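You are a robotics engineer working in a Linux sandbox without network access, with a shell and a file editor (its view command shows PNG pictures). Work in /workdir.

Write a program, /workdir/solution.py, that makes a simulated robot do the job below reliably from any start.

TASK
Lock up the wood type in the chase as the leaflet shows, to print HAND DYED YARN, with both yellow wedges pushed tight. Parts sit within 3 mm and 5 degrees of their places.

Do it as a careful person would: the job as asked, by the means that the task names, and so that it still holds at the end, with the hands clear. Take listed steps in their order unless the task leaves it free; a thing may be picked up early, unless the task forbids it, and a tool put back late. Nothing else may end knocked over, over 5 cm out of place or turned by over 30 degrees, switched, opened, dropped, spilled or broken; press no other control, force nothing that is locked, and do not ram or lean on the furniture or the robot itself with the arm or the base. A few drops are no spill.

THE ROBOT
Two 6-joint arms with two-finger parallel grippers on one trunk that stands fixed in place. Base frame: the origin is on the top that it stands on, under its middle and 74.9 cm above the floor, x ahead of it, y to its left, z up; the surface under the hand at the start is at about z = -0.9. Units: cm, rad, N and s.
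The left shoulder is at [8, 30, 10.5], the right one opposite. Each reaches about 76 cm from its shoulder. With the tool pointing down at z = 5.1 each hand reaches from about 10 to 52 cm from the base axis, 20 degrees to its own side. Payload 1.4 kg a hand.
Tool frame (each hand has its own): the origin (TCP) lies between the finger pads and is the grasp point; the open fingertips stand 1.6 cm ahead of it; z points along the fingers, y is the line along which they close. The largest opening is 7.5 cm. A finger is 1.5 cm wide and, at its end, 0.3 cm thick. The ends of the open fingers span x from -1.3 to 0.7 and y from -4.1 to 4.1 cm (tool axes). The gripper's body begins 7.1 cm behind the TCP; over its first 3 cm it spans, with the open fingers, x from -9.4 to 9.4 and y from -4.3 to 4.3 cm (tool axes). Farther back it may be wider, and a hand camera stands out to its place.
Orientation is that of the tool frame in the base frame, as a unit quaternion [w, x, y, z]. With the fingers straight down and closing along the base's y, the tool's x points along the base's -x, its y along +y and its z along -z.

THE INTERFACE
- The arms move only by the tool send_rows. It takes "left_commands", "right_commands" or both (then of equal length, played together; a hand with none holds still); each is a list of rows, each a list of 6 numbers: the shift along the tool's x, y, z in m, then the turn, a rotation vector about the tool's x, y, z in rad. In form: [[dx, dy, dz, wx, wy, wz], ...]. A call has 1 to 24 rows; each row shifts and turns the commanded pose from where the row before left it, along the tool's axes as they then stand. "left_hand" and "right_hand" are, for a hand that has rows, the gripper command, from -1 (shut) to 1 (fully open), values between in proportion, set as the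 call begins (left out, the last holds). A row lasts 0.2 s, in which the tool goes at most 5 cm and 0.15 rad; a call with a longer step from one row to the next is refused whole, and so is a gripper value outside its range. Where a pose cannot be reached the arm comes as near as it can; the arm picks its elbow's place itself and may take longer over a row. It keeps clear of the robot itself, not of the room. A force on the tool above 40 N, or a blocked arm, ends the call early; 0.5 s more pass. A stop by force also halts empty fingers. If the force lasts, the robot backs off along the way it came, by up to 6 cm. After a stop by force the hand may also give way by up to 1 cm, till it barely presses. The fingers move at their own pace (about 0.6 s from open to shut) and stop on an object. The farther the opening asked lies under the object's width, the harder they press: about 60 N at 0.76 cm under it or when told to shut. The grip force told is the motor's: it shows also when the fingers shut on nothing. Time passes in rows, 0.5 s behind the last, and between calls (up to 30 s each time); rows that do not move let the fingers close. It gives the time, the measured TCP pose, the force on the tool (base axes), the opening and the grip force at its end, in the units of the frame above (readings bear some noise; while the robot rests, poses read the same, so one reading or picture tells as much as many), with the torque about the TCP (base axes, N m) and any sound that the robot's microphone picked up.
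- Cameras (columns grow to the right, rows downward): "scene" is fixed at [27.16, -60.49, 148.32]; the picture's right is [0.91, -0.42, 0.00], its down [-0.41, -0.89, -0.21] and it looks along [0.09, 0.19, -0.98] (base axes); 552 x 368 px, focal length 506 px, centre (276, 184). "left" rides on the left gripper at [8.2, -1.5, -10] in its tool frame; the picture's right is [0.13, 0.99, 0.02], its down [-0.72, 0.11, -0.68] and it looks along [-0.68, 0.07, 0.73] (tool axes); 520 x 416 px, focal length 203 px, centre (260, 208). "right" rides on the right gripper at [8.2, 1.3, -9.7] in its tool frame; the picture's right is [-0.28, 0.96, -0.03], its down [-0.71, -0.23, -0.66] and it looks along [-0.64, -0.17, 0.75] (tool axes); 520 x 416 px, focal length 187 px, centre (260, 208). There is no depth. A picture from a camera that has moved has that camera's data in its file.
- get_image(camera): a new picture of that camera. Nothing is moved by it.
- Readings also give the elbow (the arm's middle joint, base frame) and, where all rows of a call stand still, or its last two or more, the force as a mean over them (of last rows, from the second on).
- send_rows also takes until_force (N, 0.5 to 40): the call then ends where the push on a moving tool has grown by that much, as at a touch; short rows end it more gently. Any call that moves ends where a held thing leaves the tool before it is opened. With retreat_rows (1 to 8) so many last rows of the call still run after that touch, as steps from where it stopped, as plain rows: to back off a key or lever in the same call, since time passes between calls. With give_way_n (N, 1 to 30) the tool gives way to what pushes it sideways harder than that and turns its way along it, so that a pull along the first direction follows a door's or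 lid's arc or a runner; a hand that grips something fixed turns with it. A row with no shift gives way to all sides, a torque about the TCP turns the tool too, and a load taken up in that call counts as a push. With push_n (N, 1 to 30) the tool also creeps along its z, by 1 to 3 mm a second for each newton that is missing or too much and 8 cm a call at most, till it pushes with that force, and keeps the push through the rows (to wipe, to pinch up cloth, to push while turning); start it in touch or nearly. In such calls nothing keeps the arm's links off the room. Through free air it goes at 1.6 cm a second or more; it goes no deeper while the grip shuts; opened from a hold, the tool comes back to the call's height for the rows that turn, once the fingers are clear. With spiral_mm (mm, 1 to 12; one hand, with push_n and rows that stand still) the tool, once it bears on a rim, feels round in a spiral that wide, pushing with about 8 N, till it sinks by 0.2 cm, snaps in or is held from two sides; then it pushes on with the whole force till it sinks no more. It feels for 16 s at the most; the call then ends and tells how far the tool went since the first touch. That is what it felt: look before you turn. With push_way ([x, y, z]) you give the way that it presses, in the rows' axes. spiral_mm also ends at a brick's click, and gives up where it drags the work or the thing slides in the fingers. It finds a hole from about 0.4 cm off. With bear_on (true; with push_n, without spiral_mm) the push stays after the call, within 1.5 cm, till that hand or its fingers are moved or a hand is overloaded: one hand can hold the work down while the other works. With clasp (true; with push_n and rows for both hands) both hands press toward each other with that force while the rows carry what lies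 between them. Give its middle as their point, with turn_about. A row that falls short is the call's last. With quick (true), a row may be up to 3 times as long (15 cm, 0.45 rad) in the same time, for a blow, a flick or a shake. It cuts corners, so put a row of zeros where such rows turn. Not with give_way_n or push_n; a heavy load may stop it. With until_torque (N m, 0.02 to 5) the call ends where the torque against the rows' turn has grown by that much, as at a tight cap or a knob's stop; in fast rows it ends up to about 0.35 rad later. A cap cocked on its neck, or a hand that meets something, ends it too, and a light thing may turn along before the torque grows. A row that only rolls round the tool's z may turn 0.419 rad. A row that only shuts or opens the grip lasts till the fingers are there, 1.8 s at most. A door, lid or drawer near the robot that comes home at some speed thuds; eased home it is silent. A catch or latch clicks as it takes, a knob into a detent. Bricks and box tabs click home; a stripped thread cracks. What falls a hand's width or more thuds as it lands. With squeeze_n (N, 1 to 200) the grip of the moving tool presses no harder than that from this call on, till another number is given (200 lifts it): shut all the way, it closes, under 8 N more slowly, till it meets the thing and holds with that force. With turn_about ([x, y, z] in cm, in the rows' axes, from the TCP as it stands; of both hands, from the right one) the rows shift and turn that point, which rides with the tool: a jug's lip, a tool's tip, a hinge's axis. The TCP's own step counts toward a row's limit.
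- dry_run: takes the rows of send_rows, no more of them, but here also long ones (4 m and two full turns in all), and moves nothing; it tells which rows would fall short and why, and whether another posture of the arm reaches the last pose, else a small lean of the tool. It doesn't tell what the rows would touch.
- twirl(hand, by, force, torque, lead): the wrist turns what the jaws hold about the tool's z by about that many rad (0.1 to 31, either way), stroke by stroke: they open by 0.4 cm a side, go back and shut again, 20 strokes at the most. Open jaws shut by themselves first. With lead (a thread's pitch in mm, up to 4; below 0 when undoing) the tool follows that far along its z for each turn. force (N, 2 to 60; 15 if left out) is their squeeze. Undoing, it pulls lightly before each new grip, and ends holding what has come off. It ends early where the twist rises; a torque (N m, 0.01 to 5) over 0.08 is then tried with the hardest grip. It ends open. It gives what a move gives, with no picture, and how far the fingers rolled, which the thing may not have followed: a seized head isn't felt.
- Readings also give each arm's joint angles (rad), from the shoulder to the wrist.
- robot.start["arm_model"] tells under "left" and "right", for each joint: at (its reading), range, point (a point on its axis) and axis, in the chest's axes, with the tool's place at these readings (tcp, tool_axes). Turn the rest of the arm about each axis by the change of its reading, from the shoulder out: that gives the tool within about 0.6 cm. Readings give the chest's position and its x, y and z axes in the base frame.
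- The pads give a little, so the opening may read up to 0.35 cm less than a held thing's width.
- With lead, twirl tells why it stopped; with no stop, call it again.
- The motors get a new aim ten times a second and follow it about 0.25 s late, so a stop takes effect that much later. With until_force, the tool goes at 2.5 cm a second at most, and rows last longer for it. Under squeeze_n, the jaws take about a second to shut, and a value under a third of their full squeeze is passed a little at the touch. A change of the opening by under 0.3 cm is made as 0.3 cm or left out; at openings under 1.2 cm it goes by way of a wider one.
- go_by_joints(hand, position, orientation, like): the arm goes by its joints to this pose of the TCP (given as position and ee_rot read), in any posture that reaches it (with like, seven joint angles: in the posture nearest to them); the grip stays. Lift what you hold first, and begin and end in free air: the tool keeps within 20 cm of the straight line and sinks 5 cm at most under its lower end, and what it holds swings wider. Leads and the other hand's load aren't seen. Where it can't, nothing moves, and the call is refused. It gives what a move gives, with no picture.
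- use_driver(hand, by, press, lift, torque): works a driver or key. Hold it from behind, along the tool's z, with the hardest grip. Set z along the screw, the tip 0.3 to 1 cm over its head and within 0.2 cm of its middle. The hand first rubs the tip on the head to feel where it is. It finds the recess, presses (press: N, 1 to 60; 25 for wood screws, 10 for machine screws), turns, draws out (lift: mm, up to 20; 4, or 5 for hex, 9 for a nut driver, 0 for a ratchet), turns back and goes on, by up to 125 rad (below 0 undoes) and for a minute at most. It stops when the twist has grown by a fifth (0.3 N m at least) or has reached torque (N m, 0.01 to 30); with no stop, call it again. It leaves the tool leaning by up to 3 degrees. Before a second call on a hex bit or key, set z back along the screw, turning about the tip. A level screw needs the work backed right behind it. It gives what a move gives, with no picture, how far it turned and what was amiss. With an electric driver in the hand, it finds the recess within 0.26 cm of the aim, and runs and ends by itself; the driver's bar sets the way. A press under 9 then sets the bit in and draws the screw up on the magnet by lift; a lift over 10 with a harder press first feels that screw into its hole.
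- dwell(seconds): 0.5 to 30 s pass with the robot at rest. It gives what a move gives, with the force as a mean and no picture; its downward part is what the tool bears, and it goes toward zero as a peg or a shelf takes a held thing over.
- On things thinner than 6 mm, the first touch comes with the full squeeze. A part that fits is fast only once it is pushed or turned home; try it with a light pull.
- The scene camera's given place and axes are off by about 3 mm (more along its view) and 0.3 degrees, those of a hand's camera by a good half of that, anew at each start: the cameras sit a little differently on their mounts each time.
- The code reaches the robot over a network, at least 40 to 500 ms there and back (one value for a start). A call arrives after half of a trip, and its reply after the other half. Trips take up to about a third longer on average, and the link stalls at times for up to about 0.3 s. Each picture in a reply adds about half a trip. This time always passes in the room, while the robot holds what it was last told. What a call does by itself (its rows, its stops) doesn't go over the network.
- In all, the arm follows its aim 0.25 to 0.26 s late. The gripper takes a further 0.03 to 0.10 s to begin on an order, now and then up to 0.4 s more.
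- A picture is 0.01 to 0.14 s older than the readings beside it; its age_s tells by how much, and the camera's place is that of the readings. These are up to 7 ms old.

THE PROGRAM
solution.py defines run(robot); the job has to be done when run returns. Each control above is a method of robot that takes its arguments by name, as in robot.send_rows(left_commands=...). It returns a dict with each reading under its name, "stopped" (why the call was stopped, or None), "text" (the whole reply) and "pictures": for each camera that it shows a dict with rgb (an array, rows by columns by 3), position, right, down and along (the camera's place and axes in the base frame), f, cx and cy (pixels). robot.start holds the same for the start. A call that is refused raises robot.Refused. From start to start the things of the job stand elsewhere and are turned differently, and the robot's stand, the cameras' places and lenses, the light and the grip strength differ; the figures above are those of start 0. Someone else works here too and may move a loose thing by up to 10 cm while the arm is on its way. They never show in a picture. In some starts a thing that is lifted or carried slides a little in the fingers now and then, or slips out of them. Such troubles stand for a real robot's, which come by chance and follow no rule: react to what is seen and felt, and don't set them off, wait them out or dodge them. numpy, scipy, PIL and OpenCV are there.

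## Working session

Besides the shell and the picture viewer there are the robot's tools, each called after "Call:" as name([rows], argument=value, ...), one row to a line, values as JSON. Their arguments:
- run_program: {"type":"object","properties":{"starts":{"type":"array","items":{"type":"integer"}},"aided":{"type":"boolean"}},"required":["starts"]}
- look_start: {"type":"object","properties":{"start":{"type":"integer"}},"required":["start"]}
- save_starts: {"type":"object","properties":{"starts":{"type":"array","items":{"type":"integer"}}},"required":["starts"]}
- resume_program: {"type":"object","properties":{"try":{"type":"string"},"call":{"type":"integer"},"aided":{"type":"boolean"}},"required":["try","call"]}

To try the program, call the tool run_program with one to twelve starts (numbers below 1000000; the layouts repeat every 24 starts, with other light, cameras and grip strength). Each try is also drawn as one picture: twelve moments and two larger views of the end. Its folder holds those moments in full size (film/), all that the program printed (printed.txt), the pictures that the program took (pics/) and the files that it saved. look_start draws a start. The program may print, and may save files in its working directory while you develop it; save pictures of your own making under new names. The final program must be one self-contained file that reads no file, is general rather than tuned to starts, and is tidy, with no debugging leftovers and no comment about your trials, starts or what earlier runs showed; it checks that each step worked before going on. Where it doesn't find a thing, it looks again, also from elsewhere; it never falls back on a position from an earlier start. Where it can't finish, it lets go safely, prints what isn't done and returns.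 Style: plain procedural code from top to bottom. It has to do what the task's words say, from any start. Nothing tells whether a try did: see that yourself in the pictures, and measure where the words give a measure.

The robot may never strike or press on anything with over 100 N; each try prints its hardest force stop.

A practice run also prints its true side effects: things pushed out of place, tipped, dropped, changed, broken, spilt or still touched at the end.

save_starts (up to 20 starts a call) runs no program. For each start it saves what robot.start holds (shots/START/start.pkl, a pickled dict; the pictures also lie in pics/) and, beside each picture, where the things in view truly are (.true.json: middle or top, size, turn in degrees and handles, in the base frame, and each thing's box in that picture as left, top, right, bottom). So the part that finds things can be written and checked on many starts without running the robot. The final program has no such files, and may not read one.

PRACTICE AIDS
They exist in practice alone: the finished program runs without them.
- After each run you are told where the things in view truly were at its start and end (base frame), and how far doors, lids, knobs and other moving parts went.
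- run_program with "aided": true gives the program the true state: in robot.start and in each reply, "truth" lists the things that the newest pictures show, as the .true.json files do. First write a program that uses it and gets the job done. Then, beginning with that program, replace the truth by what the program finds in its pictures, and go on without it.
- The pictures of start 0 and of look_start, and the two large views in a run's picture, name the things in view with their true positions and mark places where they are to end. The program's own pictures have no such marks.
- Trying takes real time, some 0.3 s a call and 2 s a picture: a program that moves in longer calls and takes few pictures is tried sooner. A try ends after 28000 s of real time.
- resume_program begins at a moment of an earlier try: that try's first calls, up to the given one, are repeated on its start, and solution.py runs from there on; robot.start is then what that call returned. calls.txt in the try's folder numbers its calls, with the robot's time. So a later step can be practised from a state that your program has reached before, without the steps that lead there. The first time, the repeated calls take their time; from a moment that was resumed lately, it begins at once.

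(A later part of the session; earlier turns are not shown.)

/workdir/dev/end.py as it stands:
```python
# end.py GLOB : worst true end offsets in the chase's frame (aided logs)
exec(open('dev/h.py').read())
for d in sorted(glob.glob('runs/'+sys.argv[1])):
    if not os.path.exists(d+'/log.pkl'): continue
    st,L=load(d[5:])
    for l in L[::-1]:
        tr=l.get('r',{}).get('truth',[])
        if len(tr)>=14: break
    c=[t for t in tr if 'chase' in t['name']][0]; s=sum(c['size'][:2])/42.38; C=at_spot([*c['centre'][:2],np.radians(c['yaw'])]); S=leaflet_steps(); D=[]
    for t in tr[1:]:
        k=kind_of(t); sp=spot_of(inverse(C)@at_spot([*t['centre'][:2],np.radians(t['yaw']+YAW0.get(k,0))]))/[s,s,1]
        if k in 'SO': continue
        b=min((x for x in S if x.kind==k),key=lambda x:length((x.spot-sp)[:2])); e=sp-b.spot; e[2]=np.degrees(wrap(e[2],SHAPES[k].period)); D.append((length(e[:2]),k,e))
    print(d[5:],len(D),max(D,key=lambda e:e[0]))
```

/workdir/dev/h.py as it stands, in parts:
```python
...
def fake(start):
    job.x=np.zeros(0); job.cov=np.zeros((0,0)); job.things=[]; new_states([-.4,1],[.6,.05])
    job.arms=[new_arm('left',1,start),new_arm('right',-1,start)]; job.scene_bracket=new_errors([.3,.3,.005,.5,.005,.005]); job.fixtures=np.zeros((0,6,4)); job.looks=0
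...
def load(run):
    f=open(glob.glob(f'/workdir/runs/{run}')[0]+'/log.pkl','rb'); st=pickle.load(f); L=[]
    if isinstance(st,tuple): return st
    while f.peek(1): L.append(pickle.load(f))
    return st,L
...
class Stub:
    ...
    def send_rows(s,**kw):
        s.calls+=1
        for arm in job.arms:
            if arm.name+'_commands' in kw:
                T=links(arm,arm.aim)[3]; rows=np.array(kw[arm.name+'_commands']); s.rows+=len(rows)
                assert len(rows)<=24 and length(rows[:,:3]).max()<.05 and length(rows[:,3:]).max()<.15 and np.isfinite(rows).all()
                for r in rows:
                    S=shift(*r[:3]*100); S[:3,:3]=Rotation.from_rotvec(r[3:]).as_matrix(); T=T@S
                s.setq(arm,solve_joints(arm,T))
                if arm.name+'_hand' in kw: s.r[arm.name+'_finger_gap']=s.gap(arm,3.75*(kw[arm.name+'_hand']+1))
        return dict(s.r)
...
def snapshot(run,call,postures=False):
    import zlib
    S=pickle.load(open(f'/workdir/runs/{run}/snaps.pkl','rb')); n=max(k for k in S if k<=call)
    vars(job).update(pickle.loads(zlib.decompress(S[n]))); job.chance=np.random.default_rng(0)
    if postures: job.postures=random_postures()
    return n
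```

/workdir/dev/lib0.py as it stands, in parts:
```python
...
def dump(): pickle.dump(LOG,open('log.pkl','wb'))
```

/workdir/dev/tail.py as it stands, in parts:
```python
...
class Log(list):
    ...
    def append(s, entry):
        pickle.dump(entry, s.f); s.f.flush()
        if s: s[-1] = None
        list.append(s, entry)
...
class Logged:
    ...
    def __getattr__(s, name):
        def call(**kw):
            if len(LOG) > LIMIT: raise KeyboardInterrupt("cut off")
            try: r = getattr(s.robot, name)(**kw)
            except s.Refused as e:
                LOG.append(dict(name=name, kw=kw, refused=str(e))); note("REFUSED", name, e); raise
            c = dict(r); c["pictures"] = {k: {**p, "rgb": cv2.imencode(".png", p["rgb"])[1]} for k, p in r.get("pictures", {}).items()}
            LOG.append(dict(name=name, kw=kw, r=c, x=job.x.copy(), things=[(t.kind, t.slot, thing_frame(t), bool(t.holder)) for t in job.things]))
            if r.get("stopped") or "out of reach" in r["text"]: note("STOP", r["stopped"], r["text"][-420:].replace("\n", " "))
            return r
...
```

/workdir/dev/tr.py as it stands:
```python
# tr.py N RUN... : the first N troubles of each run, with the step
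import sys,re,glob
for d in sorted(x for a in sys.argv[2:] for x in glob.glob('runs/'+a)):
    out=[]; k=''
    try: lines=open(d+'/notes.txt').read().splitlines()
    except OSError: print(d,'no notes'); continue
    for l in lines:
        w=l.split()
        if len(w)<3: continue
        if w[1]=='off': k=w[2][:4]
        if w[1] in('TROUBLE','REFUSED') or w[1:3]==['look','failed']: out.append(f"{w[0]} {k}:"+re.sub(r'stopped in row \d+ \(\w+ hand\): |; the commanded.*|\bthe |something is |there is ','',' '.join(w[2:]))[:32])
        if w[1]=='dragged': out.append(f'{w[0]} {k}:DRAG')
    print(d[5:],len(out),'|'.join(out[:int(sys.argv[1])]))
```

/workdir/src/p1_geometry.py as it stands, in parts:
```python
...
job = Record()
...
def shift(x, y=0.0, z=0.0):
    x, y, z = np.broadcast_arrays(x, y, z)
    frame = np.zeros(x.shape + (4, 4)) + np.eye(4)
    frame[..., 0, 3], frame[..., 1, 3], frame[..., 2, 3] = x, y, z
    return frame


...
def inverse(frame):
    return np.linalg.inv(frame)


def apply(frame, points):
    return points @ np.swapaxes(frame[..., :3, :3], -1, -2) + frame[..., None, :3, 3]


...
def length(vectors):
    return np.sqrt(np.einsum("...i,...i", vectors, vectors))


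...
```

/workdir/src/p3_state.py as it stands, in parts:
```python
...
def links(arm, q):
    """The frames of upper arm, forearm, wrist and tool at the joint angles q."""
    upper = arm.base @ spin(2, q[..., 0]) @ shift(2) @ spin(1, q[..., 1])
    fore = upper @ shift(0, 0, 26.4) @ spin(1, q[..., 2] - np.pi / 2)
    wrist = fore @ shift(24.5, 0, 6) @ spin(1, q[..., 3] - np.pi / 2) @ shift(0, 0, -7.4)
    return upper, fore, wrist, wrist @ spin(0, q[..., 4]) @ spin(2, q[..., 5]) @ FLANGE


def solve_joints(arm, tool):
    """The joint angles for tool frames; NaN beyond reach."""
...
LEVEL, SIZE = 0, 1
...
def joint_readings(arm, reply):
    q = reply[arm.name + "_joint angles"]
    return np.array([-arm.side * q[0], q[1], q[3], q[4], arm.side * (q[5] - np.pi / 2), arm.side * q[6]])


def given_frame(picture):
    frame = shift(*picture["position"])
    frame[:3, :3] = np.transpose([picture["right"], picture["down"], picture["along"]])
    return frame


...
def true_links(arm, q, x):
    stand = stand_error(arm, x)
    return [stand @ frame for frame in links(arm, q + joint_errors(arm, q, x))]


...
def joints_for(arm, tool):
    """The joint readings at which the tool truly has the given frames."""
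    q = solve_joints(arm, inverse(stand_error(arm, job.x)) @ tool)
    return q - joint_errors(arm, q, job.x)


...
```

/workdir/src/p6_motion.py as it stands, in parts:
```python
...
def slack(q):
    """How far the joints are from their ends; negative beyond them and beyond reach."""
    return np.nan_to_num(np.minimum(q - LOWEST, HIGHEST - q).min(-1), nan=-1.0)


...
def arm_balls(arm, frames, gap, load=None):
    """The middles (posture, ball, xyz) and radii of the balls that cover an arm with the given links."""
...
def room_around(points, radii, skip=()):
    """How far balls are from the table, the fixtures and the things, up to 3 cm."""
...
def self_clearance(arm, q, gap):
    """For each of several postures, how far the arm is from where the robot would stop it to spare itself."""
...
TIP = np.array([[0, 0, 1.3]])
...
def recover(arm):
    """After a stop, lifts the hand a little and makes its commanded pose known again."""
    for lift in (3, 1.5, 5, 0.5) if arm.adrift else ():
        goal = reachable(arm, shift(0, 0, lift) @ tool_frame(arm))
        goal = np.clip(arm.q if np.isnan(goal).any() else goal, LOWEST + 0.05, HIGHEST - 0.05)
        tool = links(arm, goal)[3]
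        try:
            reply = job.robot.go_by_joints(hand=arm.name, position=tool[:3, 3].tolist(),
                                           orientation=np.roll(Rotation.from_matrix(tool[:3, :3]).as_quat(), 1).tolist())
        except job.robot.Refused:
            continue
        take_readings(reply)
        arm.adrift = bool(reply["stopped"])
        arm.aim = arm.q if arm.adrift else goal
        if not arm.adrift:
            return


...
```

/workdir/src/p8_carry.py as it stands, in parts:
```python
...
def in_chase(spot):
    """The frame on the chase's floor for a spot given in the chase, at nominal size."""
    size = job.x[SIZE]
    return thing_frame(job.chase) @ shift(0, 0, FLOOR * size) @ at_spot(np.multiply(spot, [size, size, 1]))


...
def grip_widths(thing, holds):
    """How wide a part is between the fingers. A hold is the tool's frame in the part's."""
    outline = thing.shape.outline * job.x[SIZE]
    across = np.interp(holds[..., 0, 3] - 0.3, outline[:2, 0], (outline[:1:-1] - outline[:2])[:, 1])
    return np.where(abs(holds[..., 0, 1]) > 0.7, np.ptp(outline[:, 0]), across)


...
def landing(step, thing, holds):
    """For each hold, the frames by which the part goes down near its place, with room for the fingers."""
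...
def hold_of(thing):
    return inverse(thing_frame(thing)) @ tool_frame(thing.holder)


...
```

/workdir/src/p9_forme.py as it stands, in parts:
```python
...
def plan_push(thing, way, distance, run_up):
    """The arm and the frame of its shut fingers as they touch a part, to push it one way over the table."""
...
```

```bash
cd /workdir && python dev/tr.py 12 '021_*' && python dev/end.py '021_*'; for d in runs/021_*; do echo $d $(grep ' end wedge' $d/notes.txt | cut -d' ' -f4-); done
```

```text
021_start14 5 449 stri:DRAG|613 A:A cannot be reached|624 A:DRAG|634 A:DRAG|866 red:DRAG
021_start16 3 835 wedg:wedge is not where it was|843 wedg:wedge has moved|863 wedg:in way down
021_start17 3 341 stri:DRAG|355 stri:DRAG|400 N:DRAG
021_start18 5 332 D:DRAG|339 D:arm fell short|397 stri:DRAG|760 wedg:arm fell short|769 wedg:arm fell short
021_start19 1 231 E:DRAG
021_start20 6 327 stri:DRAG|337 stri:DRAG|391 N:DRAG|403 N:DRAG|581 dark:held thing left tool|591 dark:block on its face is gone
021_start21 2 199 stri:in way down|213 stri:in way down
021_start22 25 597 dark:dark taper is not where it was|604 dark:dark taper is gone|1103 wedg:fingers find no room beside wedg|1103 wedg:fingers find no room beside wedg|1103 wedg:fingers find no room beside wedg|1103 wedg:fingers find no room beside wedg|1103 wedg:fingers find no room beside wedg|1103 wedg:fingers find no room beside wedg|1103 wedg:fingers find no room beside wedg|1103 wedg:fingers find no room beside wedg|1103 wedg:fingers find no room beside wedg|1103 wedg:fingers find no room beside wedg
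021_start23 2 141 H:H is not where it was|148 H:H is gone
021_start5 3 85 D:D is not where it was|92 D:D is gone|198 H:DRAG
021_start14 15 (np.float64(0.10077959717607232), 'D', array([-0.09, -0.04,  0.  ]))
021_start16 15 (np.float64(0.09152147448398551), 'D', array([-0.06, -0.07,  0.  ]))
021_start17 15 (np.float64(0.07510399472943939), 'dark taper', array([-0.08,  0.  , -0.  ]))
021_start18 15 (np.float64(0.10565241945077555), 'A', array([-0.09,  0.05,  0.  ]))
021_start19 15 (np.float64(0.12119071622261247), 'dark taper', array([-0.06, -0.11,  0.  ]))
021_start20 15 (np.float64(0.14742636754929042), 'A', array([ 0.15, -0.02,  0.  ]))
021_start21 15 (np.float64(0.09359228920797365), 'dark taper', array([ 0.01, -0.09,  0.  ]))
021_start22 15 (np.float64(0.0912717935372771), 'D', array([0.07, 0.06, 0.  ]))
021_start23 15 (np.float64(0.12079147907009369), 'strip', array([ 0.12, -0.02,  0.  ]))
021_start5 15 (np.float64(0.12039620780144705), 'R', array([-0.12,  0.  ,  0.  ]))
runs/021_start14 [ 0.02 -0.17 -0.1 ] [0.08 0.1 ] [ 0.15 -0.06 -0.05] [0.08 0.09]
runs/021_start16 [-0.01 -0.12 0.29] [0.05 0.1 ] [ 0.2 -0.07 0.08] [0.22 0.16]
runs/021_start17 [0.08 0.05 0.47] [0.06 0.12] [ 0.13 -0.04 0.05] [0.14 0.14]
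runs/021_start18 [-0.02 -0.07 0.18] [0.11 0.11] [ 0.04 -0.04 -0.04] [0.1 0.11]
runs/021_start19 [ 0.03 -0.08 0.27] [0.16 0.16] [ 0.11 -0.05 0.06] [0.15 0.15]
runs/021_start20 [ 0.01 -0.2 0.12] [0.18 0.16] [ 0.2 -0.09 0.07] [0.19 0.18]
runs/021_start21 [ 0.03 -0.06 -0.18] [0.21 0.14] [ 0.2 -0.07 -0.06] [0.13 0.21]
runs/021_start22
runs/021_start23 [0.06 0.22 0.18] [0.07 0.11] [ 0.22 -0.03 -0.02] [0.1 0.12]
runs/021_start5 [ 0.01 -0.07 0.06] [0.17 0.13] [-0.51 -0.06 0.07] [0.16 0.1 ]
```

```bash
cd /workdir && grep -n 'off wedge' runs/021_start22/notes.txt | head -20; n=$(grep -n 'off wedge' runs/021_start22/notes.txt | head -1 | cut -d: -f1); tail -n +$n runs/021_start22/notes.txt | grep -v descend | cut -c1-200 | head -70
```

```text
374:833 off wedge loose
387:871 off wedge loose
400:910 off wedge loose
413:948 off wedge loose
425:984 off wedge [-0.56 -5.79  2.99] [0. 0.]
431:1001 off wedge [ 0.03 -0.24  0.13] [0.03 0.03]
432:1001 off wedge loose
445:1022 off wedge loose
458:1064 off wedge loose
470:1103 off wedge [6.22 0.75 3.31] [0. 0.]
472:1103 off wedge [6.22 0.75 3.31] [0. 0.]
474:1103 off wedge [6.22 0.75 3.31] [0. 0.]
476:1103 off wedge [6.22 0.75 3.31] [0. 0.]
478:1103 off wedge [6.22 0.75 3.31] [0. 0.]
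480:1103 off wedge [6.22 0.75 3.31] [0. 0.]
482:1103 off wedge [6.22 0.75 3.31] [0. 0.]
484:1103 off wedge [6.22 0.75 3.31] [0. 0.]
486:1103 off wedge [6.22 0.75 3.31] [0. 0.]
488:1103 off wedge [6.22 0.75 3.31] [0. 0.]
490:1103 off wedge [6.22 0.75 3.31] [0. 0.]
833 off wedge loose
833 fetch wedge [ 44.36 -21.69  -2.02] right 2.05 at [-0.   -0.41  2.46] z [ 0.    0.24 -0.97] y [-1.  0.  0.]
849 grip wedge 4.14 4.12
850 deliver [5.46]
850 relay [ 42.98 -21.64  -3.04] 2.13
852 slid -0.01 0.58 0.58
859 slid -0.01 0.57 0.57
871 off wedge loose
871 fetch wedge [ 43.97 -19.97  -3.01] right 1.35 at [0.   0.11 2.44] z [-0.   -0.12 -0.99] y [ 1. -0.  0.]
888 grip wedge 4.14 4.12
889 deliver [inf]
889 relay [ 38.48 -18.32   2.68] 2.88
891 slid -0.08 0.54 0.54
898 slid -0.08 0.54 0.54
910 off wedge loose
910 fetch wedge [ 38.88 -17.01   2.7 ] right 1.33 at [0.   0.11 2.44] z [-0.   -0.12 -0.99] y [ 1. -0.  0.]
926 grip wedge 4.14 4.10
927 deliver [inf]
927 relay [ 39.68 -16.67   1.43] 2.28
929 slid -0.01 0.56 0.56
936 slid -0.01 0.54 0.54
948 off wedge loose
948 fetch wedge [ 40.29 -14.96   1.49] right 1.36 at [0.   0.11 2.44] z [-0.   -0.12 -0.99] y [ 1. -0.  0.]
964 grip wedge 4.14 4.12
965 deliver [7.58]
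968 slid -0.01 0.54 0.54
972 slid -0.01 0.53 0.53
984 off wedge [-0.56 -5.79  2.99] [0. 0.]
984 push plan left 8.00 [ 4.71 -0.15 -0.51 -0.25]
984 push plan right 4.32 [ 4.71 -0.15 -0.34 -0.25]
996 press 3.00 -0.30 [-2.97  0.1   1.16] [-0.41  1.8   0.2 ]
997 press 4 -0.18 [-2.85  0.07  1.19] [-2.2   0.19  0.2 ]
1001 off wedge [ 0.03 -0.24  0.13] [0.03 0.03]
1001 off wedge loose
1001 fetch wedge [46.14 22.98  3.07] left 7.27 at [0.  0.  2.4] z [-0. -0. -1.] y [ 1. -0.  0.]
1009 grip wedge 4.14 4.12
1010 deliver [inf]
1010 relay [33.16  2.78  0.62] 5.30
1013 slid -0.01 0.57 0.57
1015 slid -0.01 0.55 0.55
1022 off wedge loose
1022 fetch wedge [33.04  2.77  0.62] right 4.87 at [-0.09 -0.21  2.7 ] z [ 0.1   0.24 -0.97] y [ 1.  -0.   0.1]
1041 grip wedge 4.14 4.20
1042 deliver [9.37]
1042 relay [30.82 -1.61 -2.36] 5.91
1045 slid 0.06 0.40 0.40
1052 slid 0.06 0.41 0.41
1064 off wedge loose
1064 fetch wedge [30.68 -0.94 -2.25] right 4.59 at [-0.09 -0.21  2.7 ] z [ 0.1   0.24 -0.97] y [ 1.  -0.   0.1]
1080 grip wedge 4.14 4.12
1081 deliver [4.8]
1084 slid -0.01 0.46 0.46
1091 slid -0.01 0.48 0.48
1103 off wedge [6.22 0.75 3.31] [0. 0.]
1103 TROUBLE the fingers find no room beside the wedge
1103 off wedge [6.22 0.75 3.31] [0. 0.]
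1103 TROUBLE the fingers find no room beside the wedge
1103 off wedge [6.22 0.75 3.31] [0. 0.]
1103 TROUBLE the fingers find no room beside the wedge
1103 off wedge [6.22 0.75 3.31] [0. 0.]
1103 TROUBLE the fingers find no room beside the wedge
1103 off wedge [6.22 0.75 3.31] [0. 0.]
1103 TROUBLE the fingers find no room beside the wedge
1103 off wedge [6.22 0.75 3.31] [0. 0.]
1103 TROUBLE the fingers find no room beside the wedge
1103 off wedge [6.22 0.75 3.31] [0. 0.]
1103 TROUBLE the fingers find no room beside the wedge
1103 off wedge [6.22 0.75 3.31] [0. 0.]
1103 TROUBLE the fingers find no room beside the wedge
1103 off wedge [6.22 0.75 3.31] [0. 0.]
```

View /workdir/runs/021_start22/film.png

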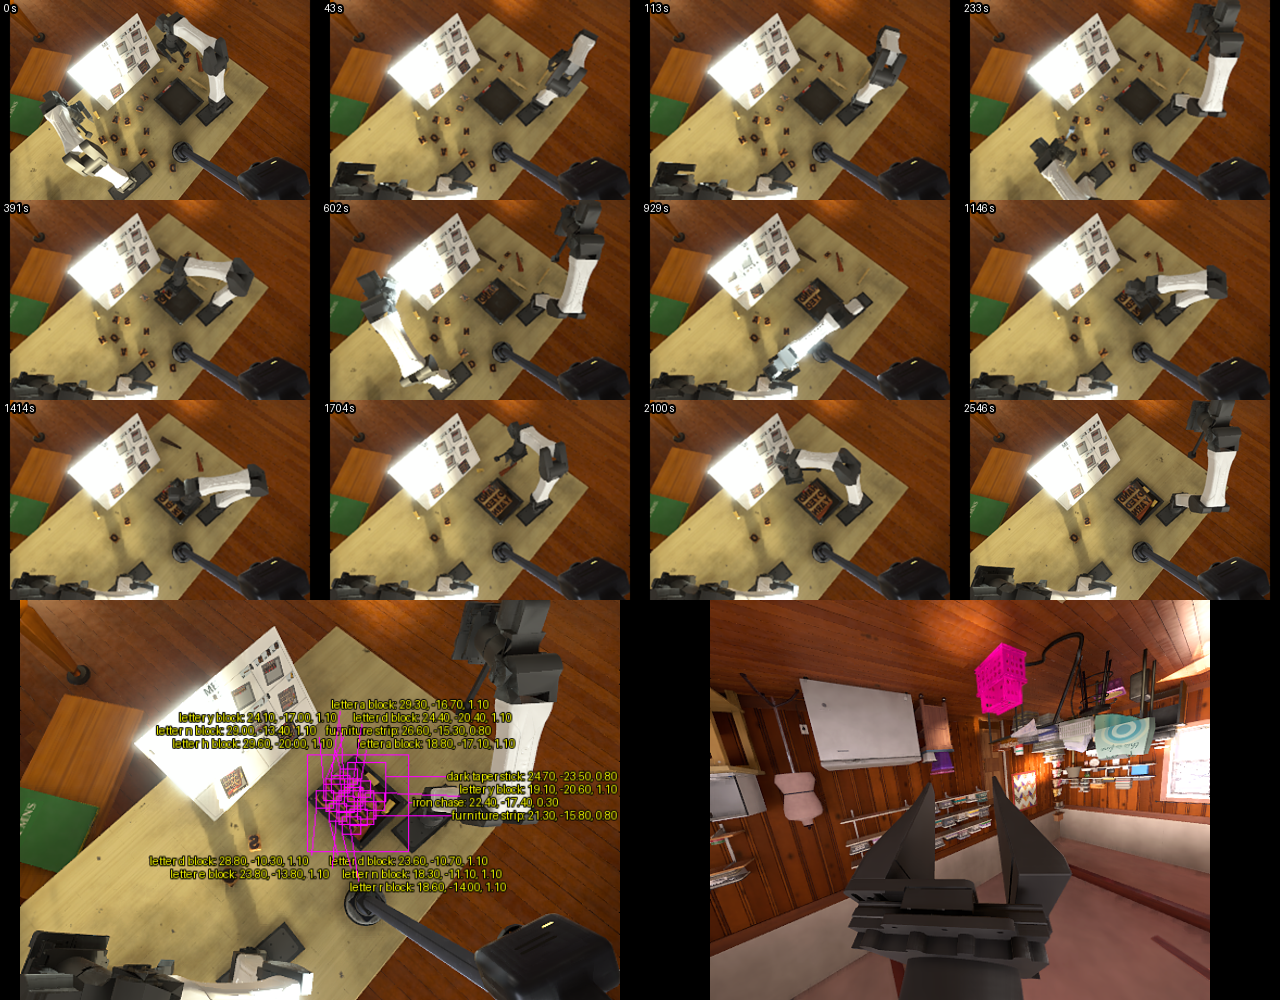

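```bash
cd /workdir && cat > dev/z1.py <<'E'
exec(open('dev/h.py').read())
print(snapshot('021_start22',1103,True))
w=job.steps[-1].thing; step=job.steps[-1]
place=in_chase(step.spot); way=place[:3,0]
print('wedge',job.x[w.slot[:3]],'way',way,'size',job.x[SIZE],[a.parked for a in job.arms],[a.at_work for a in job.arms])
plain=strain
def strain(arm,thing,tools,gaps):
    c=plain(arm,thing,tools,gaps); q=joints_for(arm,tools); ok=slack(q)>.03
    if ok.any():
        p,r=arm_balls(arm,true_links(arm,q[ok],job.x),0); room=room_around(p,r,[thing]).min(1); sc=self_clearance(arm,q[ok],0)
        print(arm.name,len(c),'reach',ok.sum(),'room ok',(room>0).sum(),'self best',np.sort(sc[room>0])[-5:],'best',c.min())
    else: print(arm.name,'none reach')
    return c
try: plan_push(w,way[:2],6.2,.55)
except Trouble as e: print(e)
E
python dev/z1.py
```

```text
1103
wedge [ 15.93 -22.54   1.79] way [-0.16  0.99  0.  ] size 0.9636378526366798 [array([ 0.72, -0.41,  1.19,  1.31, -0.  , -0.01]), array([-0.58, -0.36,  1.18,  1.29, -0.08, -0.04])] [False, True]
left 1960 reach 57 room ok 29 self best [-1.8  -0.82 -0.66 -0.61 -0.39] best 6.9656814063069
left 150 reach 7 room ok 0 self best [] best inf
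right 1960 reach 1475 room ok 210 self best [3.38 3.63 3.87 4.11 4.36] best 0.684022712866371
right 150 reach 150 room ok 48 self best [2.91 2.92 3.14 3.15 3.16] best 0.11800116013014406
the fingers find no room beside the wedge
```

```bash
cd /workdir && cat > dev/z1.py <<'E'
exec(open('dev/h.py').read())
print(snapshot('021_start22',1103,True))
w=job.steps[-1].thing; step=job.steps[-1]
place=in_chase(step.spot); way=place[:3,0]
plain=strain; R=[]
def strain(arm,thing,tools,gaps):
    c=plain(arm,thing,tools,gaps); q=np.nan_to_num(joints_for(arm,tools))
    p,r=arm_balls(arm,true_links(arm,q,job.x),0); ra=room_around(p,r,[thing]); sc=self_clearance(arm,q,0)
    R.append((c,slack(q),ra.min(1),ra.argmin(1),sc,tools))
    return c
try: plan_push(w,way[:2],6.2,.55)
except Trouble as e: print(e)
a,b=R[2:4]
print(np.isfinite(a[0]).sum(),np.isfinite(b[0]).sum())
n=0
for j,t in enumerate(b[5]):
    i=abs(a[5]-shift(*(-6.75*way[:2]))@t).sum((1,2)).argmin()
    if n<25: print(j,[round(float(x[i]),2) for x in a[:5]],[round(float(x[j]),2) for x in b[:5]],(inverse(place)@t)[:3,:3].T.ravel()[[0,1,6,7,8]],apply(inverse(place)@t,TIP)[0]); n+=1
E
python dev/z1.py
```

```text
1103
the fingers find no room beside the wedge
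53 24
0 [1.36, 0.4, 0.32, 71.0, 0.11] [inf, 0.41, -0.86, 31.0, 3.58] [-0.05  0.94 -0.02  0.33 -0.94] [-2.66 -0.95  0.96]
1 [2.81, 0.4, 0.29, 71.0, -0.09] [inf, 0.41, -0.64, 31.0, 3.33] [-0.05  0.94 -0.02  0.33 -0.94] [-2.68 -0.7   0.96]
2 [3.23, 0.4, 0.25, 71.0, -0.29] [inf, 0.41, -0.6, 34.0, 3.08] [-0.05  0.94 -0.02  0.33 -0.94] [-2.69 -0.45  0.96]
3 [3.39, 0.4, 0.39, 74.0, -0.36] [inf, 0.45, -0.87, 31.0, 3.15] [-0.1   0.94  0.12  0.34 -0.93] [-2.54 -0.94  0.98]
4 [3.78, 0.4, 0.36, 74.0, -0.55] [inf, 0.45, -0.65, 31.0, 3.02] [-0.1   0.94  0.12  0.34 -0.93] [-2.55 -0.69  0.98]
5 [3.65, 0.4, 0.22, 71.0, -0.48] [inf, 0.42, -0.6, 34.0, 2.83] [-0.05  0.94 -0.02  0.33 -0.94] [-2.71 -0.2   0.96]
6 [3.82, 0.36, 0.25, 74.0, -0.57] [inf, 0.47, -0.64, 31.0, 0.33] [-0.2   0.93  0.39  0.36 -0.85] [-2.53 -0.69  1.  ]
7 [3.46, 0.36, 0.28, 74.0, -0.4] [inf, 0.47, -0.83, 72.0, 0.53] [-0.2   0.93  0.39  0.36 -0.85] [-2.51 -0.94  1.  ]
8 [4.16, 0.4, 0.33, 74.0, -0.73] [inf, 0.45, -0.62, 75.0, 2.87] [-0.1   0.94  0.12  0.34 -0.93] [-2.57 -0.44  0.98]
9 [3.91, 0.39, 0.38, 74.0, -0.61] [inf, 0.47, -0.84, 72.0, 1.78] [-0.15  0.94  0.26  0.35 -0.9 ] [-2.48 -0.94  1.  ]
10 [4.18, 0.37, 0.22, 74.0, -0.74] [inf, 0.47, -0.71, 75.0, 0.13] [-0.2   0.93  0.39  0.36 -0.85] [-2.54 -0.44  1.  ]
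11 [4.3, 0.39, 0.35, 74.0, -0.8] [inf, 0.47, -0.65, 31.0, 1.6] [-0.15  0.94  0.26  0.35 -0.9 ] [-2.49 -0.69  1.  ]
12 [4.7, 0.39, 0.31, 74.0, -0.98] [inf, 0.47, -0.66, 75.0, 1.43] [-0.15  0.94  0.26  0.35 -0.9 ] [-2.51 -0.44  1.  ]
13 [4.61, 0.4, 0.3, 74.0, -0.94] [inf, 0.45, -0.62, 75.0, 2.73] [-0.1   0.94  0.12  0.34 -0.93] [-2.58 -0.19  0.98]
14 [3.82, 0.32, 0.2, 74.0, 0.13] [inf, 0.46, -0.83, 72.0, -0.34] [-0.24  0.93  0.51  0.36 -0.78] [-2.54 -0.94  1.  ]
15 [4.54, 0.37, 0.19, 74.0, -0.91] [inf, 0.48, -0.68, 75.0, -0.07] [-0.2   0.93  0.39  0.36 -0.85] [-2.55 -0.19  1.  ]
16 [4.14, 0.4, 0.18, 71.0, -0.68] [inf, 0.42, -0.44, 34.0, 2.59] [-0.05  0.94 -0.02  0.33 -0.94] [-2.72  0.05  0.96]
17 [3.94, 0.39, 0.19, 71.0, 0.86] [inf, 0.37, -0.84, 31.0, 3.52] [-0.    0.94 -0.16  0.32 -0.93] [-2.81 -0.96  0.98]
18 [5.09, 0.39, 0.28, 74.0, -1.17] [inf, 0.47, -0.66, 75.0, 1.26] [-0.15  0.94  0.26  0.35 -0.9 ] [-2.52 -0.19  1.  ]
19 [4.57, 0.33, 0.16, 74.0, -0.09] [inf, 0.46, -0.66, 76.0, -0.57] [-0.24  0.93  0.51  0.36 -0.78] [-2.55 -0.69  1.  ]
20 [4.73, 0.39, 0.16, 71.0, 0.68] [inf, 0.37, -0.64, 31.0, 3.27] [-0.    0.94 -0.16  0.32 -0.93] [-2.82 -0.71  0.98]
21 [4.89, 0.37, 0.16, 74.0, -1.07] [inf, 0.48, -0.47, 85.0, -0.27] [-0.2   0.93  0.39  0.36 -0.85] [-2.57  0.06  1.  ]
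22 [5.05, 0.4, 0.27, 74.0, -1.15] [inf, 0.45, -0.44, 34.0, 2.59] [-0.1   0.94  0.12  0.34 -0.93] [-2.6   0.06  0.98]
23 [4.89, 0.5, 0.16, 71.0, -1.08] [inf, 0.46, -0.77, 31.0, 3.36] [-0.06  1.   -0.3  -0.02 -0.96] [-2.79 -0.89  0.87]
24 [5.31, 0.33, 0.13, 74.0, -0.32] [inf, 0.46, -0.77, 75.0, -0.81] [-0.24  0.93  0.51  0.36 -0.78] [-2.56 -0.44  1.  ]
```

```bash
cd /workdir && cat > dev/z2.py <<'E'
exec(open('dev/h.py').read())
for call in (850,889,927,965):
    snapshot('021_start22',call); step=job.steps[-2]; t=step.thing; arm=t.holder; h=hold_of(t)[None]
    fr=landing(step,t,h); rest=fr[:,0]; rest[:,2,3]=in_chase(step.spot)[2,3]; tools=rest@h; q=joints_for(arm,tools); g=float(grip_widths(t,h)[0]+.8)
    p,r=arm_balls(arm,true_links(arm,q,job.x),g); ra=room_around(p,r,[t])
    print(call,h[0,:3,3],h[0,:3,2],q,slack(q),ra.min(),ra.argmin(),self_clearance(arm,q,g))
E
python dev/z2.py; for d in runs/021_*; do echo $d fetch $(grep -c ' fetch ' $d/notes.txt) relay $(grep -c ' relay ' $d/notes.txt) unplanned $(awk '/ fetch /{c=$0; sub(/.*(left|right) /,"",c); split(c,a," "); f=a[1]} / relay /{if (f<3) n++} END{print n+0}' $d/notes.txt) pushes $(grep -c ' pushed ' $d/notes.txt); done
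```

```text
850 [-0.   -0.52  2.21] [ 0.    0.23 -0.97] [[ 0.36 -0.49  2.59  0.99  0.25  1.24]] [0.46] 0.12648926409832517 74 [1.29]
889 [-0.   -0.74  2.05] [-0.   -0.12 -0.99] [[ 0.15 -0.48  2.6   1.08 -0.08 -1.68]] [0.38] -0.3695783194206296 28 [0.77]
927 [ 0.   -0.63  2.12] [-0.   -0.11 -0.99] [[ 0.15 -0.49  2.6   1.08 -0.08 -1.68]] [0.38] -0.2505945988532584 28 [0.76]
965 [ 0.   -0.04  2.18] [-0.   -0.11 -0.99] [[ 0.19 -0.48  2.6   1.09 -0.07 -1.72]] [0.34] 0.06246473116075252 31 [0.77]
runs/021_start14 fetch 25 relay 7 unplanned 1 pushes 27
runs/021_start16 fetch 21 relay 1 unplanned 0 pushes 19
runs/021_start17 fetch 20 relay 2 unplanned 0 pushes 19
runs/021_start18 fetch 22 relay 3 unplanned 0 pushes 22
runs/021_start19 fetch 20 relay 2 unplanned 0 pushes 19
runs/021_start20 fetch 25 relay 6 unplanned 0 pushes 18
runs/021_start21 fetch 19 relay 1 unplanned 0 pushes 21
runs/021_start22 fetch 26 relay 7 unplanned 3 pushes 22
runs/021_start23 fetch 23 relay 4 unplanned 0 pushes 19
runs/021_start5 fetch 24 relay 5 unplanned 2 pushes 19
```

```bash
cd /workdir && awk '$1>=560 && $1<=640' runs/021_start20/notes.txt | grep -v descend | cut -c1-220; echo; awk '$1>=180 && $1<=235' runs/021_start21/notes.txt | cut -c1-160; echo; awk '$1>=825 && $1<=890' runs/021_start16/notes.txt | cut -c1-160; grep ' end wedge' runs/021_start5/notes.txt;  grep ' off wedge' runs/021_start5/notes.txt
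```

```text
567 off Y [ 0.1  -1.26 -0.27] 
567 push plan right 0.15 [4.71 0.15 0.   0.  ]
572 pushed 1 1.26 [0.39 0.29 0.02]
574 off Y [ 0.12 -0.02 -0.25] 
574 off dark taper loose
574 fetch dark taper [ 54.83 -48.06   0.38] right 7.11 at [-0.32 -0.62  2.55] z [ 0.35 -0.03 -0.94] y [0.08 1.   0.  ]
580 grip dark taper 2.04 1.94
581 STOP stopped in row 10 (right hand): the held thing left the tool; the commanded pose is now the measured one ht_finger_gap: 0.0 right_gripper_force: 33.8 right_joint angles: [-0.386, 1.035, 0.0, 0.527, 1.353, 1.354,
581 TROUBLE stopped in row 10 (right hand): the held thing left the tool; the commanded pose is now the measured one
591 TROUBLE the block on its face is gone
602 off dark taper loose
602 fetch dark taper [ 56.23 -48.3    0.39] right 7.97 at [-3.64 -0.35  2.55] z [ 0.24 -0.02 -0.97] y [0.08 1.   0.  ]
609 grip dark taper 2.60 2.51
610 deliver [inf]
610 relay [ 49.19 -42.92   1.19] 3.82
612 slid -0.01 0.55 0.55
619 slid -0.01 0.55 0.55
626 off dark taper loose
626 fetch dark taper [ 49.25 -42.92   1.19] right 3.67 at [ 1.82 -0.8   2.53] z [-0.12  0.01 -0.99] y [-0.08 -1.    0.  ]
634 grip dark taper 1.69 1.75
635 deliver [3.09]
638 slid -0.01 0.51 0.51

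184 descend [ 0.07  0.02 -0.06]
186 descend [ 0.03 -0.03  0.04]
187 grip strip 1.33 1.29
188 deliver [2.3 inf]
190 slid -0.01 0.32 0.32
191 descend [0.02 0.05 0.08]
192 slid 0.06 0.37 0.37
193 descend [ 0.04 -0.1  -0.06]
199 descend [ 0.01 -0.1  -0.47]
199 TROUBLE something is in the way down
200 deliver [2.09  inf]
202 slid -0.01 0.33 0.33
204 descend [-0.06  0.05 -0.02]
205 slid -0.01 0.35 0.35
207 descend [-0.13 -0.01 -0.06]
213 descend [ 0.04 -0.02 -0.46]
213 TROUBLE something is in the way down
214 deliver [inf inf]
214 relay [11.82 -0.46  0.73] 5.05
216 slid -0.01 0.36 0.36
218 descend [-0.09 -0.04 -0.02]
219 slid -0.01 0.36 0.36
220 descend [-0.05  0.05  0.16]
221 descend [ 0.02  0.08 -0.32]
222 descend [ 0.01  0.06 -0.99]
226 off strip loose
226 fetch strip [ 32.22 -52.02   1.26] right 3.73 at [0.   0.09 2.25] z [-0.  -0.1 -1. ] y [-0.  -1.   0.1]
230 descend [ 0.02 -0.12 -0.01]
232 descend [ 0.08 -0.05 -0.01]
233 grip strip 1.33 1.26
234 deliver [ inf 1.83]

833 fetch wedge [47.87 35.28 -0.38] left 3.84 at [-0.09  0.09  2.7 ] z [ 0.1   0.12 -0.99] y [ 1.  -0.   0.1]
835 TROUBLE the wedge is not where it was
838 off wedge loose
838 fetch wedge [47.98 35.08 -0.39] left 4.37 at [0.   0.11 2.44] z [-0.   -0.12 -0.99] y [-1.  0.  0.]
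842 descend [0.13 0.08 0.12]
843 TROUBLE the wedge has moved
844 off wedge loose
844 fetch wedge [48.84 34.13 -0.39] left 4.31 at [0.   0.11 2.44] z [-0.   -0.12 -0.99] y [-1.  0.  0.]
847 descend [0.1  0.07 0.2 ]
850 descend [-0.05  0.02 -0.17]
851 grip wedge 4.47 4.40
852 deliver [4.72]
856 slid 0.41 0.19 0.17
857 descend [-0.12  0.07  0.01]
858 slid -0.01 0.24 0.24
861 descend [-0.04  0.1  -0.16]
862 descend [ 0.02  0.03 -0.17]
863 descend [ 0.02  0.19 -0.76]
863 TROUBLE something is in the way down
864 deliver [4.48]
866 slid -0.01 0.26 0.26
867 descend [0.07 0.07 0.  ]
868 slid 0.06 0.24 0.24
869 descend [0.02 0.12 0.01]
870 descend [-0.03  0.15 -0.19]
871 descend [-0.01  0.12 -0.7 ]
875 off wedge [ 6.3   0.92 -0.6 ] [-0. -0.]
875 push plan left 2.28 [ 4.71  0.15 -0.51  0.25]
875 push plan right 4.31 [ 4.71  0.15 -0.51  0.25]
881 descend [ 0.11 -0.09  0.05]
885 press 3.00 0.58 [-2.04  0.07  1.02] [-0.85 -1.04  2.9 ]
886 press 4 1.00 [-1.62 -0.01  0.84] [-3.21 -1.51  2.2 ]
890 off wedge [0.02 0.92 0.94] [0.22 0.14]
890 off wedge [-0.07 -1.15  1.52] [0.11 0.13]
890 push plan left 1.64 [0.  0.3 0.  0. ]
890 push plan right 2.58 [ 3.14  0.3  -0.17  0.  ]
1054 end wedge [ 0.01 -0.07  0.06] [0.17 0.13]
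1054 end wedge [-0.51 -0.06  0.07] [0.16 0.1 ]
897 off wedge loose
931 off wedge [-0.79 -6.7  -0.97] [-0. -0.]
949 off wedge [ 0.13 -0.31 -0.01] [0.03 0.02]
949 off wedge loose
980 off wedge loose
1002 off wedge [ 6.16  0.56 -0.09] [-0. -0.]
1019 off wedge [-0.47  0.1   0.12] [0.04 0.01]
1019 off wedge [ 0.01 -0.32  0.03] [0.09 0.16]
1040 off wedge [-0.   -0.04  0.08] [0.13 0.15]
1040 off wedge [-0.54 -0.01  0.19] [0.09 0.07]
1054 off wedge [-0.51 -0.06  0.07] [0.16 0.1 ]
```

```bash
cd /workdir && awk '$1>=833 && $1<=930' runs/021_start22/notes.txt | cut -c1-120 | head -36; cat dev/w1.py; python dev/w1.py 021_start5 021_start16 021_start21 021_start20; awk '$1>=1002 && $1<=1054' runs/021_start5/notes.txt | grep press
```

```text
833 off red taper [ 0.03  0.03 -0.18] 
833 off wedge loose
833 fetch wedge [ 44.36 -21.69  -2.02] right 2.05 at [-0.   -0.41  2.46] z [ 0.    0.24 -0.97] y [-1.  0.  0.]
841 descend [-0.36 -0.98  0.37]
848 descend [-0.33 -0.87  0.23]
849 grip wedge 4.14 4.12
850 deliver [5.46]
850 relay [ 42.98 -21.64  -3.04] 2.13
852 slid -0.01 0.58 0.58
858 descend [-0.26 -0.91  0.54]
859 slid -0.01 0.57 0.57
865 descend [-0.48 -1.05  0.47]
866 descend [-0.27 -0.92  0.25]
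867 descend [-0.51 -0.9  -0.13]
871 off wedge loose
871 fetch wedge [ 43.97 -19.97  -3.01] right 1.35 at [0.   0.11 2.44] z [-0.   -0.12 -0.99] y [ 1. -0.  0.]
880 descend [-0.36 -0.9   0.62]
887 descend [-0.52 -0.99  0.37]
888 grip wedge 4.14 4.12
889 deliver [inf]
889 relay [ 38.48 -18.32   2.68] 2.88
891 slid -0.08 0.54 0.54
897 descend [-0.29 -0.7   0.27]
898 slid -0.08 0.54 0.54
904 descend [-0.25 -0.66  0.32]
905 descend [-0.39 -0.56 -0.16]
906 descend [-0.33 -0.61 -0.12]
910 off wedge loose
910 fetch wedge [ 38.88 -17.01   2.7 ] right 1.33 at [0.   0.11 2.44] z [-0.   -0.12 -0.99] y [ 1. -0.  0.]
918 descend [-0.38 -0.82  0.14]
925 descend [-0.25 -0.61  0.29]
926 grip wedge 4.14 4.10
927 deliver [inf]
927 relay [ 39.68 -16.67   1.43] 2.28
929 slid -0.01 0.56 0.56
# w1.py RUN... : last views flattened on the wedges' top plane in the chase's frame, with the target outlines
exec(open('dev/h.py').read()); ims=[]; R=24
for run in sys.argv[1:]:
    st,L=load(run); V=framed_views(st,L,len(L)-int(os.environ.get('B',40)),len(L)); job.chase=[t for t in job.things if t.kind=='chase'][0]; S=leaflet_steps()
    for j in (-2,-1):
        fr=in_chase([*S[j].spot[:2],0])@scaled(job.x[SIZE]); P=lattice(spread(6,1/R)[::-1],spread(6,1/R),[2.08])[:,[1,0,2]]; n=int(len(P)**.5)
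        v=max(V[(1 if j==-2 else -1):],key=lambda v:sharpness(v,fr)*sample(v.image,pixels(v,inverse(v.frame)@fr,lattice([-2,0,2],[-2,0,2],[2])))[:,3].mean()**2)
        im=sample(v.rgb,pixels(v,inverse(v.frame)@fr,P)).reshape(n,n,3); im=(255*(im/255.)**.6).astype(np.uint8); eye=(inverse(fr)@v.frame)[:3,3]
        for s in S+[Record(kind='chase',spot=np.zeros(3))]:
            sh=SHAPES[s.kind]; Q=apply(inverse(fr)@in_chase(s.spot)@scaled(job.x[SIZE]),np.c_[sh.outline,np.full(4,sh.top)] if s.kind!='chase' else np.c_[rectangle(*INSIDE),np.full(4,WALL_TOP-FLOOR)]); Q=eye+(Q-eye)*(eye[2]-2.08)/(eye[2]-Q[:,2:])
            for c in Q[:,:2]*[R,-R]+n//2: cv2.drawMarker(im,tuple(np.round(c).astype(int)),(0,255,0) if s.kind=='wedge' else (0,200,255),0,4)
        cv2.putText(im,f'{run[9:]} {v.call} {eye.round()}',(3,12),0,.4,(0,255,255)); ims.append(im)
ims+=[ims[0]*0]*(-len(ims)%4); cv2.imwrite('v/cu.png',np.vstack([np.hstack(ims[i:i+4]) for i in range(0,len(ims),4)])[...,::-1])
1014 press 3.00 0.68 [-1.78  0.03  1.14] [-1.1  -0.73  3.1 ]
1015 press 4 0.79 [-1.68 -0.03  1.11] [-3.67  0.17  4.5 ]
1028 press 3.00 -0.52 [-3.35  0.19  1.1 ] [ 2.2  -1.09  0.8 ]
1029 press 5.50 -0.41 [-3.24  0.3   1.04] [-2.52 -0.94 -0.1 ]
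1030 press 8.00 -0.34 [-3.16  0.33  1.13] [-3.48 -0.06 -0.1 ]
1031 press 10.50 -0.25 [-3.07  0.3   1.15] [-5.29  1.36 -0.2 ]
1032 press 13.00 -0.10 [-2.92  0.39  1.25] [-6.29 -0.4   0.4 ]
1033 press 15.50 -0.08 [-2.91  0.4   1.22] [-8.64  0.82  1.  ]
1034 press 16 -0.07 [-2.89  0.39  1.26] [-7.48 -0.61  1.1 ]
1047 press 3.00 0.72 [-2.08 -0.02  1.07] [ 0.05 -0.5   1.5 ]
1048 press 5.50 1.24 [-1.55  0.01  0.72] [-3.66  0.45  2.7 ]
```

View /workdir/v/cu.png

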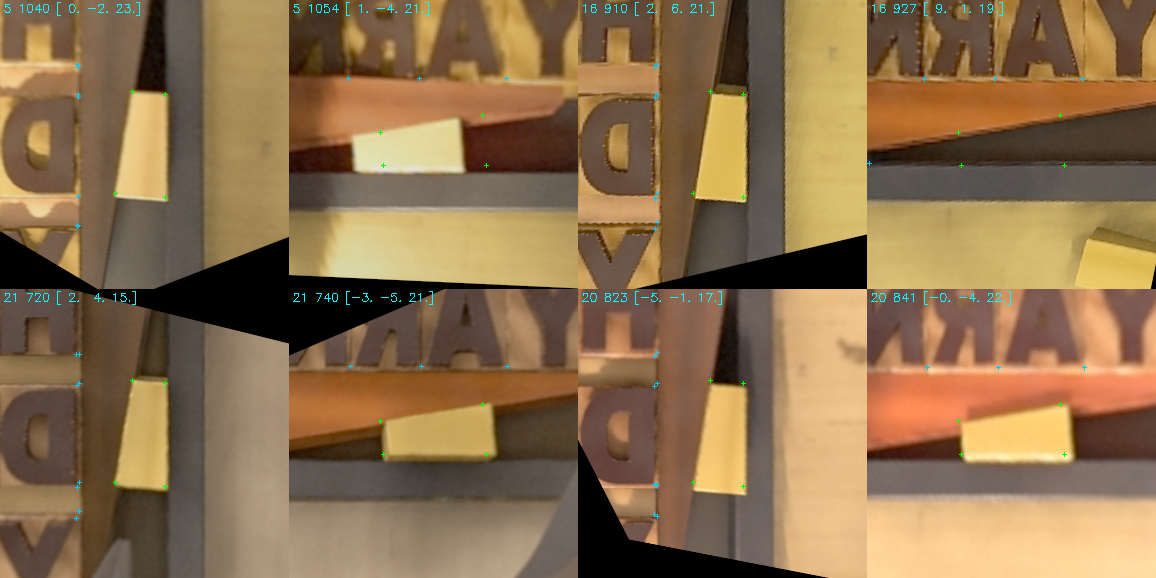

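```bash
cd /workdir && cat dev/show.py; K=1 python dev/show.py 021_start16 v/a.png 835 843 846 848 856 858 866 875 890 | tail -3
```

```text
# show.py RUN out CALL... : the pictures at/before calls with the estimates after them; env K=kind crops round that thing, Z=zoom
exec(open('dev/h.py').read())
st,L=load(sys.argv[1]); K=os.environ.get('K'); Z=float(os.environ.get('Z',2.5 if K else 1)); R=int(os.environ.get('R',90)); ims=[]
for n in map(int,sys.argv[3:]):
    i=max(j for j in range(n) if L[j]['name']=='get_image'); l=L[i]; p=pic(l); im=cv2.resize(p['rgb'],None,fx=Z,fy=Z,interpolation=cv2.INTER_CUBIC)
    im=(255*(im/255.)**float(os.environ.get('G',.7))).astype(np.uint8); mid=None
    if l['kw']['camera']!='scene':
        job.robot=Record(start=st); job.x=np.zeros(0); job.cov=np.zeros((0,0)); new_states([0,1],[1,1]); job.arms=[new_arm('left',1,st),new_arm('right',-1,st)]
        arm=job.arms[l['kw']['camera']=='right']; arm.q=joint_readings(arm,[m['r'] for m in [dict(r=st)]+L[:i] if 'right_joint angles' in m.get('r',{})][-1])
        nx=L[min(i+1,len(L)-1)]; job.x=nx['x']; v=Record(arm=arm,frame=None,f=p['f'],centre=np.array([p['cx'],p['cy']])-.5); C=inverse(camera_frame(v))
        for k,slot,fr,held in nx['things']:
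            sh=SHAPES[k]; P=np.c_[sh.outline,np.full(4,sh.top)]*job.x[1]
            if apply(C@fr,P)[:,2].min()<1: continue
            u=(pixels(v,C@fr,P)+.5)*Z-.5
            if not os.environ.get('N'):
                for c in u: cv2.drawMarker(im,tuple(np.round(c).astype(int)),(0,255,255) if held else (0,255,0),0,5)
            if k==K and (mid is None or held or length(u.mean(0)/Z-[260,230])<length(mid/Z-[260,230])): mid=u.mean(0)
    if K:
        mid=np.array([260,230])*Z if mid is None else mid; im=cv2.getRectSubPix(im,(int(2*R*Z),)*2,tuple(map(float,mid)))
    im=np.ascontiguousarray(im[::-1,::-1]) if l['kw']['camera']!='scene' else im; cv2.putText(im,str(i+1),(5,15),0,.5,(0,255,255)); ims.append(im)
c=int(os.environ.get('C',3)); h,w=np.max([i.shape[:2] for i in ims],0); ims=[np.pad(i,((0,h-i.shape[0]),(0,w-i.shape[1]),(0,0))) for i in ims]; c=min(c,len(ims)); ims+=[ims[0]*0]*(-len(ims)%c)
cv2.imwrite('v/'+sys.argv[2]+'.png',np.vstack([np.hstack(ims[i:i+c]) for i in range(0,len(ims),c)])[...,::-1])
```

```bash
cd /workdir && cat > dev/z3.py <<'E'
# integrate commanded pose from the rows and compare with measured joints
exec(open('dev/h.py').read())
for run in sys.argv[1:]:
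    st,L=load(run); fake(st); T={a.name:links(a,a.q)[3] for a in job.arms}; E={'left':[],'right':[]}
    for i,l in enumerate(L):
        if 'r' not in l or l['name']=='get_image': continue
        for a in job.arms:
            q=joint_readings(a,l['r'])
            if l['name']=='go_by_joints' and l['kw']['hand']==a.name:
                T[a.name]=shift(*l['kw']['position']); T[a.name][:3,:3]=Rotation.from_quat(np.roll(l['kw']['orientation'],-1)).as_matrix()
            elif a.name+'_commands' in l['kw']:
                for r in np.array(l['kw'][a.name+'_commands']):
                    S=shift(*r[:3]*100); S[:3,:3]=Rotation.from_rotvec(r[3:]).as_matrix(); T[a.name]=T[a.name]@S
                if l['r']['stopped'] or 'out of reach' in l['r']['text']: T[a.name]=links(a,q)[3]
                E[a.name].append((i+1,*(T[a.name]-links(a,q)[3])[:3,3],*np.degrees(solve_joints(a,T[a.name])-q)))
    for n,e in E.items():
        e=np.array(e)
        print(run,n,[(int(e[k,0]),round(float(length(np.median(e[k:k+25,1:4],0))),2)) for k in range(0,len(e),25)])
    pickle.dump(E,open('/tmp/E.pkl','wb'))
    import re,collections
    print(collections.Counter(re.sub(r'[-\d.]+','#',x) for l in L if 'r' in l and l['name']!='get_image' for x in l['r']['text'].splitlines() if not re.match(r'(left_|right_|clock|chest)',x)).most_common(12))
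E
python dev/z3.py 021_start22 021_start5
```

```text
021_start22 left [(1, 0.1), (92, 0.12), (165, 0.08), (197, 0.09), (266, 0.07), (527, 0.09), (1017, 0.16)]
021_start22 right [(2, 0.13), (44, 0.09), (128, 0.03), (227, 0.08), (302, 0.07), (335, 0.32), (366, 0.26), (398, 0.24), (429, 0.3), (459, 0.25), (491, 0.25), (522, 0.39), (571, 0.45), (606, 0.52), (640, 0.51), (670, 1.2), (698, 1.24), (727, 1.21), (755, 1.12), (784, 0.35), (812, 0.5), (843, 1.34), (870, 1.37), (900, 1.13), (928, 1.27), (958, 0.42), (987, 0.56), (1037, 0.81), (1065, 0.59), (1094, 0.4)]
[("right joints allow a turn about the tool's z of: [#, #]", 735), ("left joints allow a turn about the tool's z of: [#, #]", 158), ('the right forearm leant on something, up to # N', 13)]
021_start5 left [(1, 0.07)]
021_start5 right [(2, 0.15), (75, 0.2), (119, 0.19), (151, 0.18), (183, 0.17), (218, 0.17), (250, 0.18), (284, 0.2), (315, 0.28), (347, 0.37), (377, 0.36), (407, 0.29), (439, 0.21), (471, 0.29), (500, 0.29), (534, 0.32), (564, 0.39), (592, 0.44), (621, 0.36), (651, 0.34), (680, 0.43), (710, 0.48), (737, 0.53), (767, 0.53), (795, 0.52), (825, 0.49), (853, 0.49), (880, 0.42), (911, 0.48), (939, 0.36), (968, 0.26), (999, 0.4), (1028, 0.42)]
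[("right joints allow a turn about the tool's z of: [#, #]", 823), ("left joints allow a turn about the tool's z of: [#, #]", 20)]
```

```bash
cd /workdir && cat > dev/z4.py <<'E'
exec(open('dev/h.py').read())
import re
for d in sorted(glob.glob('runs/02[01]_*')):
    try: st,L=load(d[5:])
    except Exception: continue
    M=[(i+1,x) for i,l in enumerate(L) if 'r' in l and l['name']!='get_image' for x in l['r']['text'].splitlines() if not re.match(r'(left|right|clock|chest)',x)]
    print(d[5:],len(M),[(i,re.sub(r'the |on something, up to ','',x)[:60]) for i,x in M if 'out of reach' not in x][:14])
E
python dev/z4.py; python dev/show.py 021_start16 a 835 843 846 848 856 858 866 875 890 | tail -3
```

```text
020_start0 0 []
020_start1 0 []
020_start10 0 []
020_start13 0 []
020_start14 0 []
020_start15 0 []
020_start16 0 []
020_start2 479 [(359, 'stops so far: 1'), (359, 'stopped in row 15 (right hand): arm was blocked (arm near ro'), (360, 'stops so far: 1'), (361, 'stops so far: 1'), (362, 'stops so far: 1'), (363, 'stops so far: 1'), (364, 'stops so far: 1'), (365, 'stops so far: 1'), (366, 'stops so far: 1'), (368, 'stops so far: 1'), (370, 'stops so far: 1'), (371, 'stops so far: 1'), (372, 'stops so far: 1'), (373, 'stops so far: 1')]
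020_start4 0 []
020_start6 1 [(420, 'stopped in row 11 (right hand): held thing left tool; comman')]
020_start7 1 [(673, 'stopped in row 6 (right hand): held thing left tool; command')]
021_start14 0 []
021_start16 0 []
021_start17 0 []
021_start18 0 []
021_start19 0 []
021_start20 1 [(581, 'stopped in row 10 (right hand): held thing left tool; comman')]
021_start21 0 []
021_start22 13 [(356, 'right forearm leant 5 N'), (357, 'right forearm leant 5 N'), (358, 'right forearm leant 6 N'), (359, 'right forearm leant 6 N'), (360, 'right forearm leant 5 N'), (361, 'right forearm leant 5 N'), (363, 'right forearm leant 7 N'), (364, 'right forearm leant 6 N'), (365, 'right forearm leant 5 N'), (366, 'right forearm leant 5 N'), (367, 'right forearm leant 5 N'), (368, 'right forearm leant 5 N'), (369, 'right forearm leant 5 N')]
021_start23 0 []
021_start5 0 []
```

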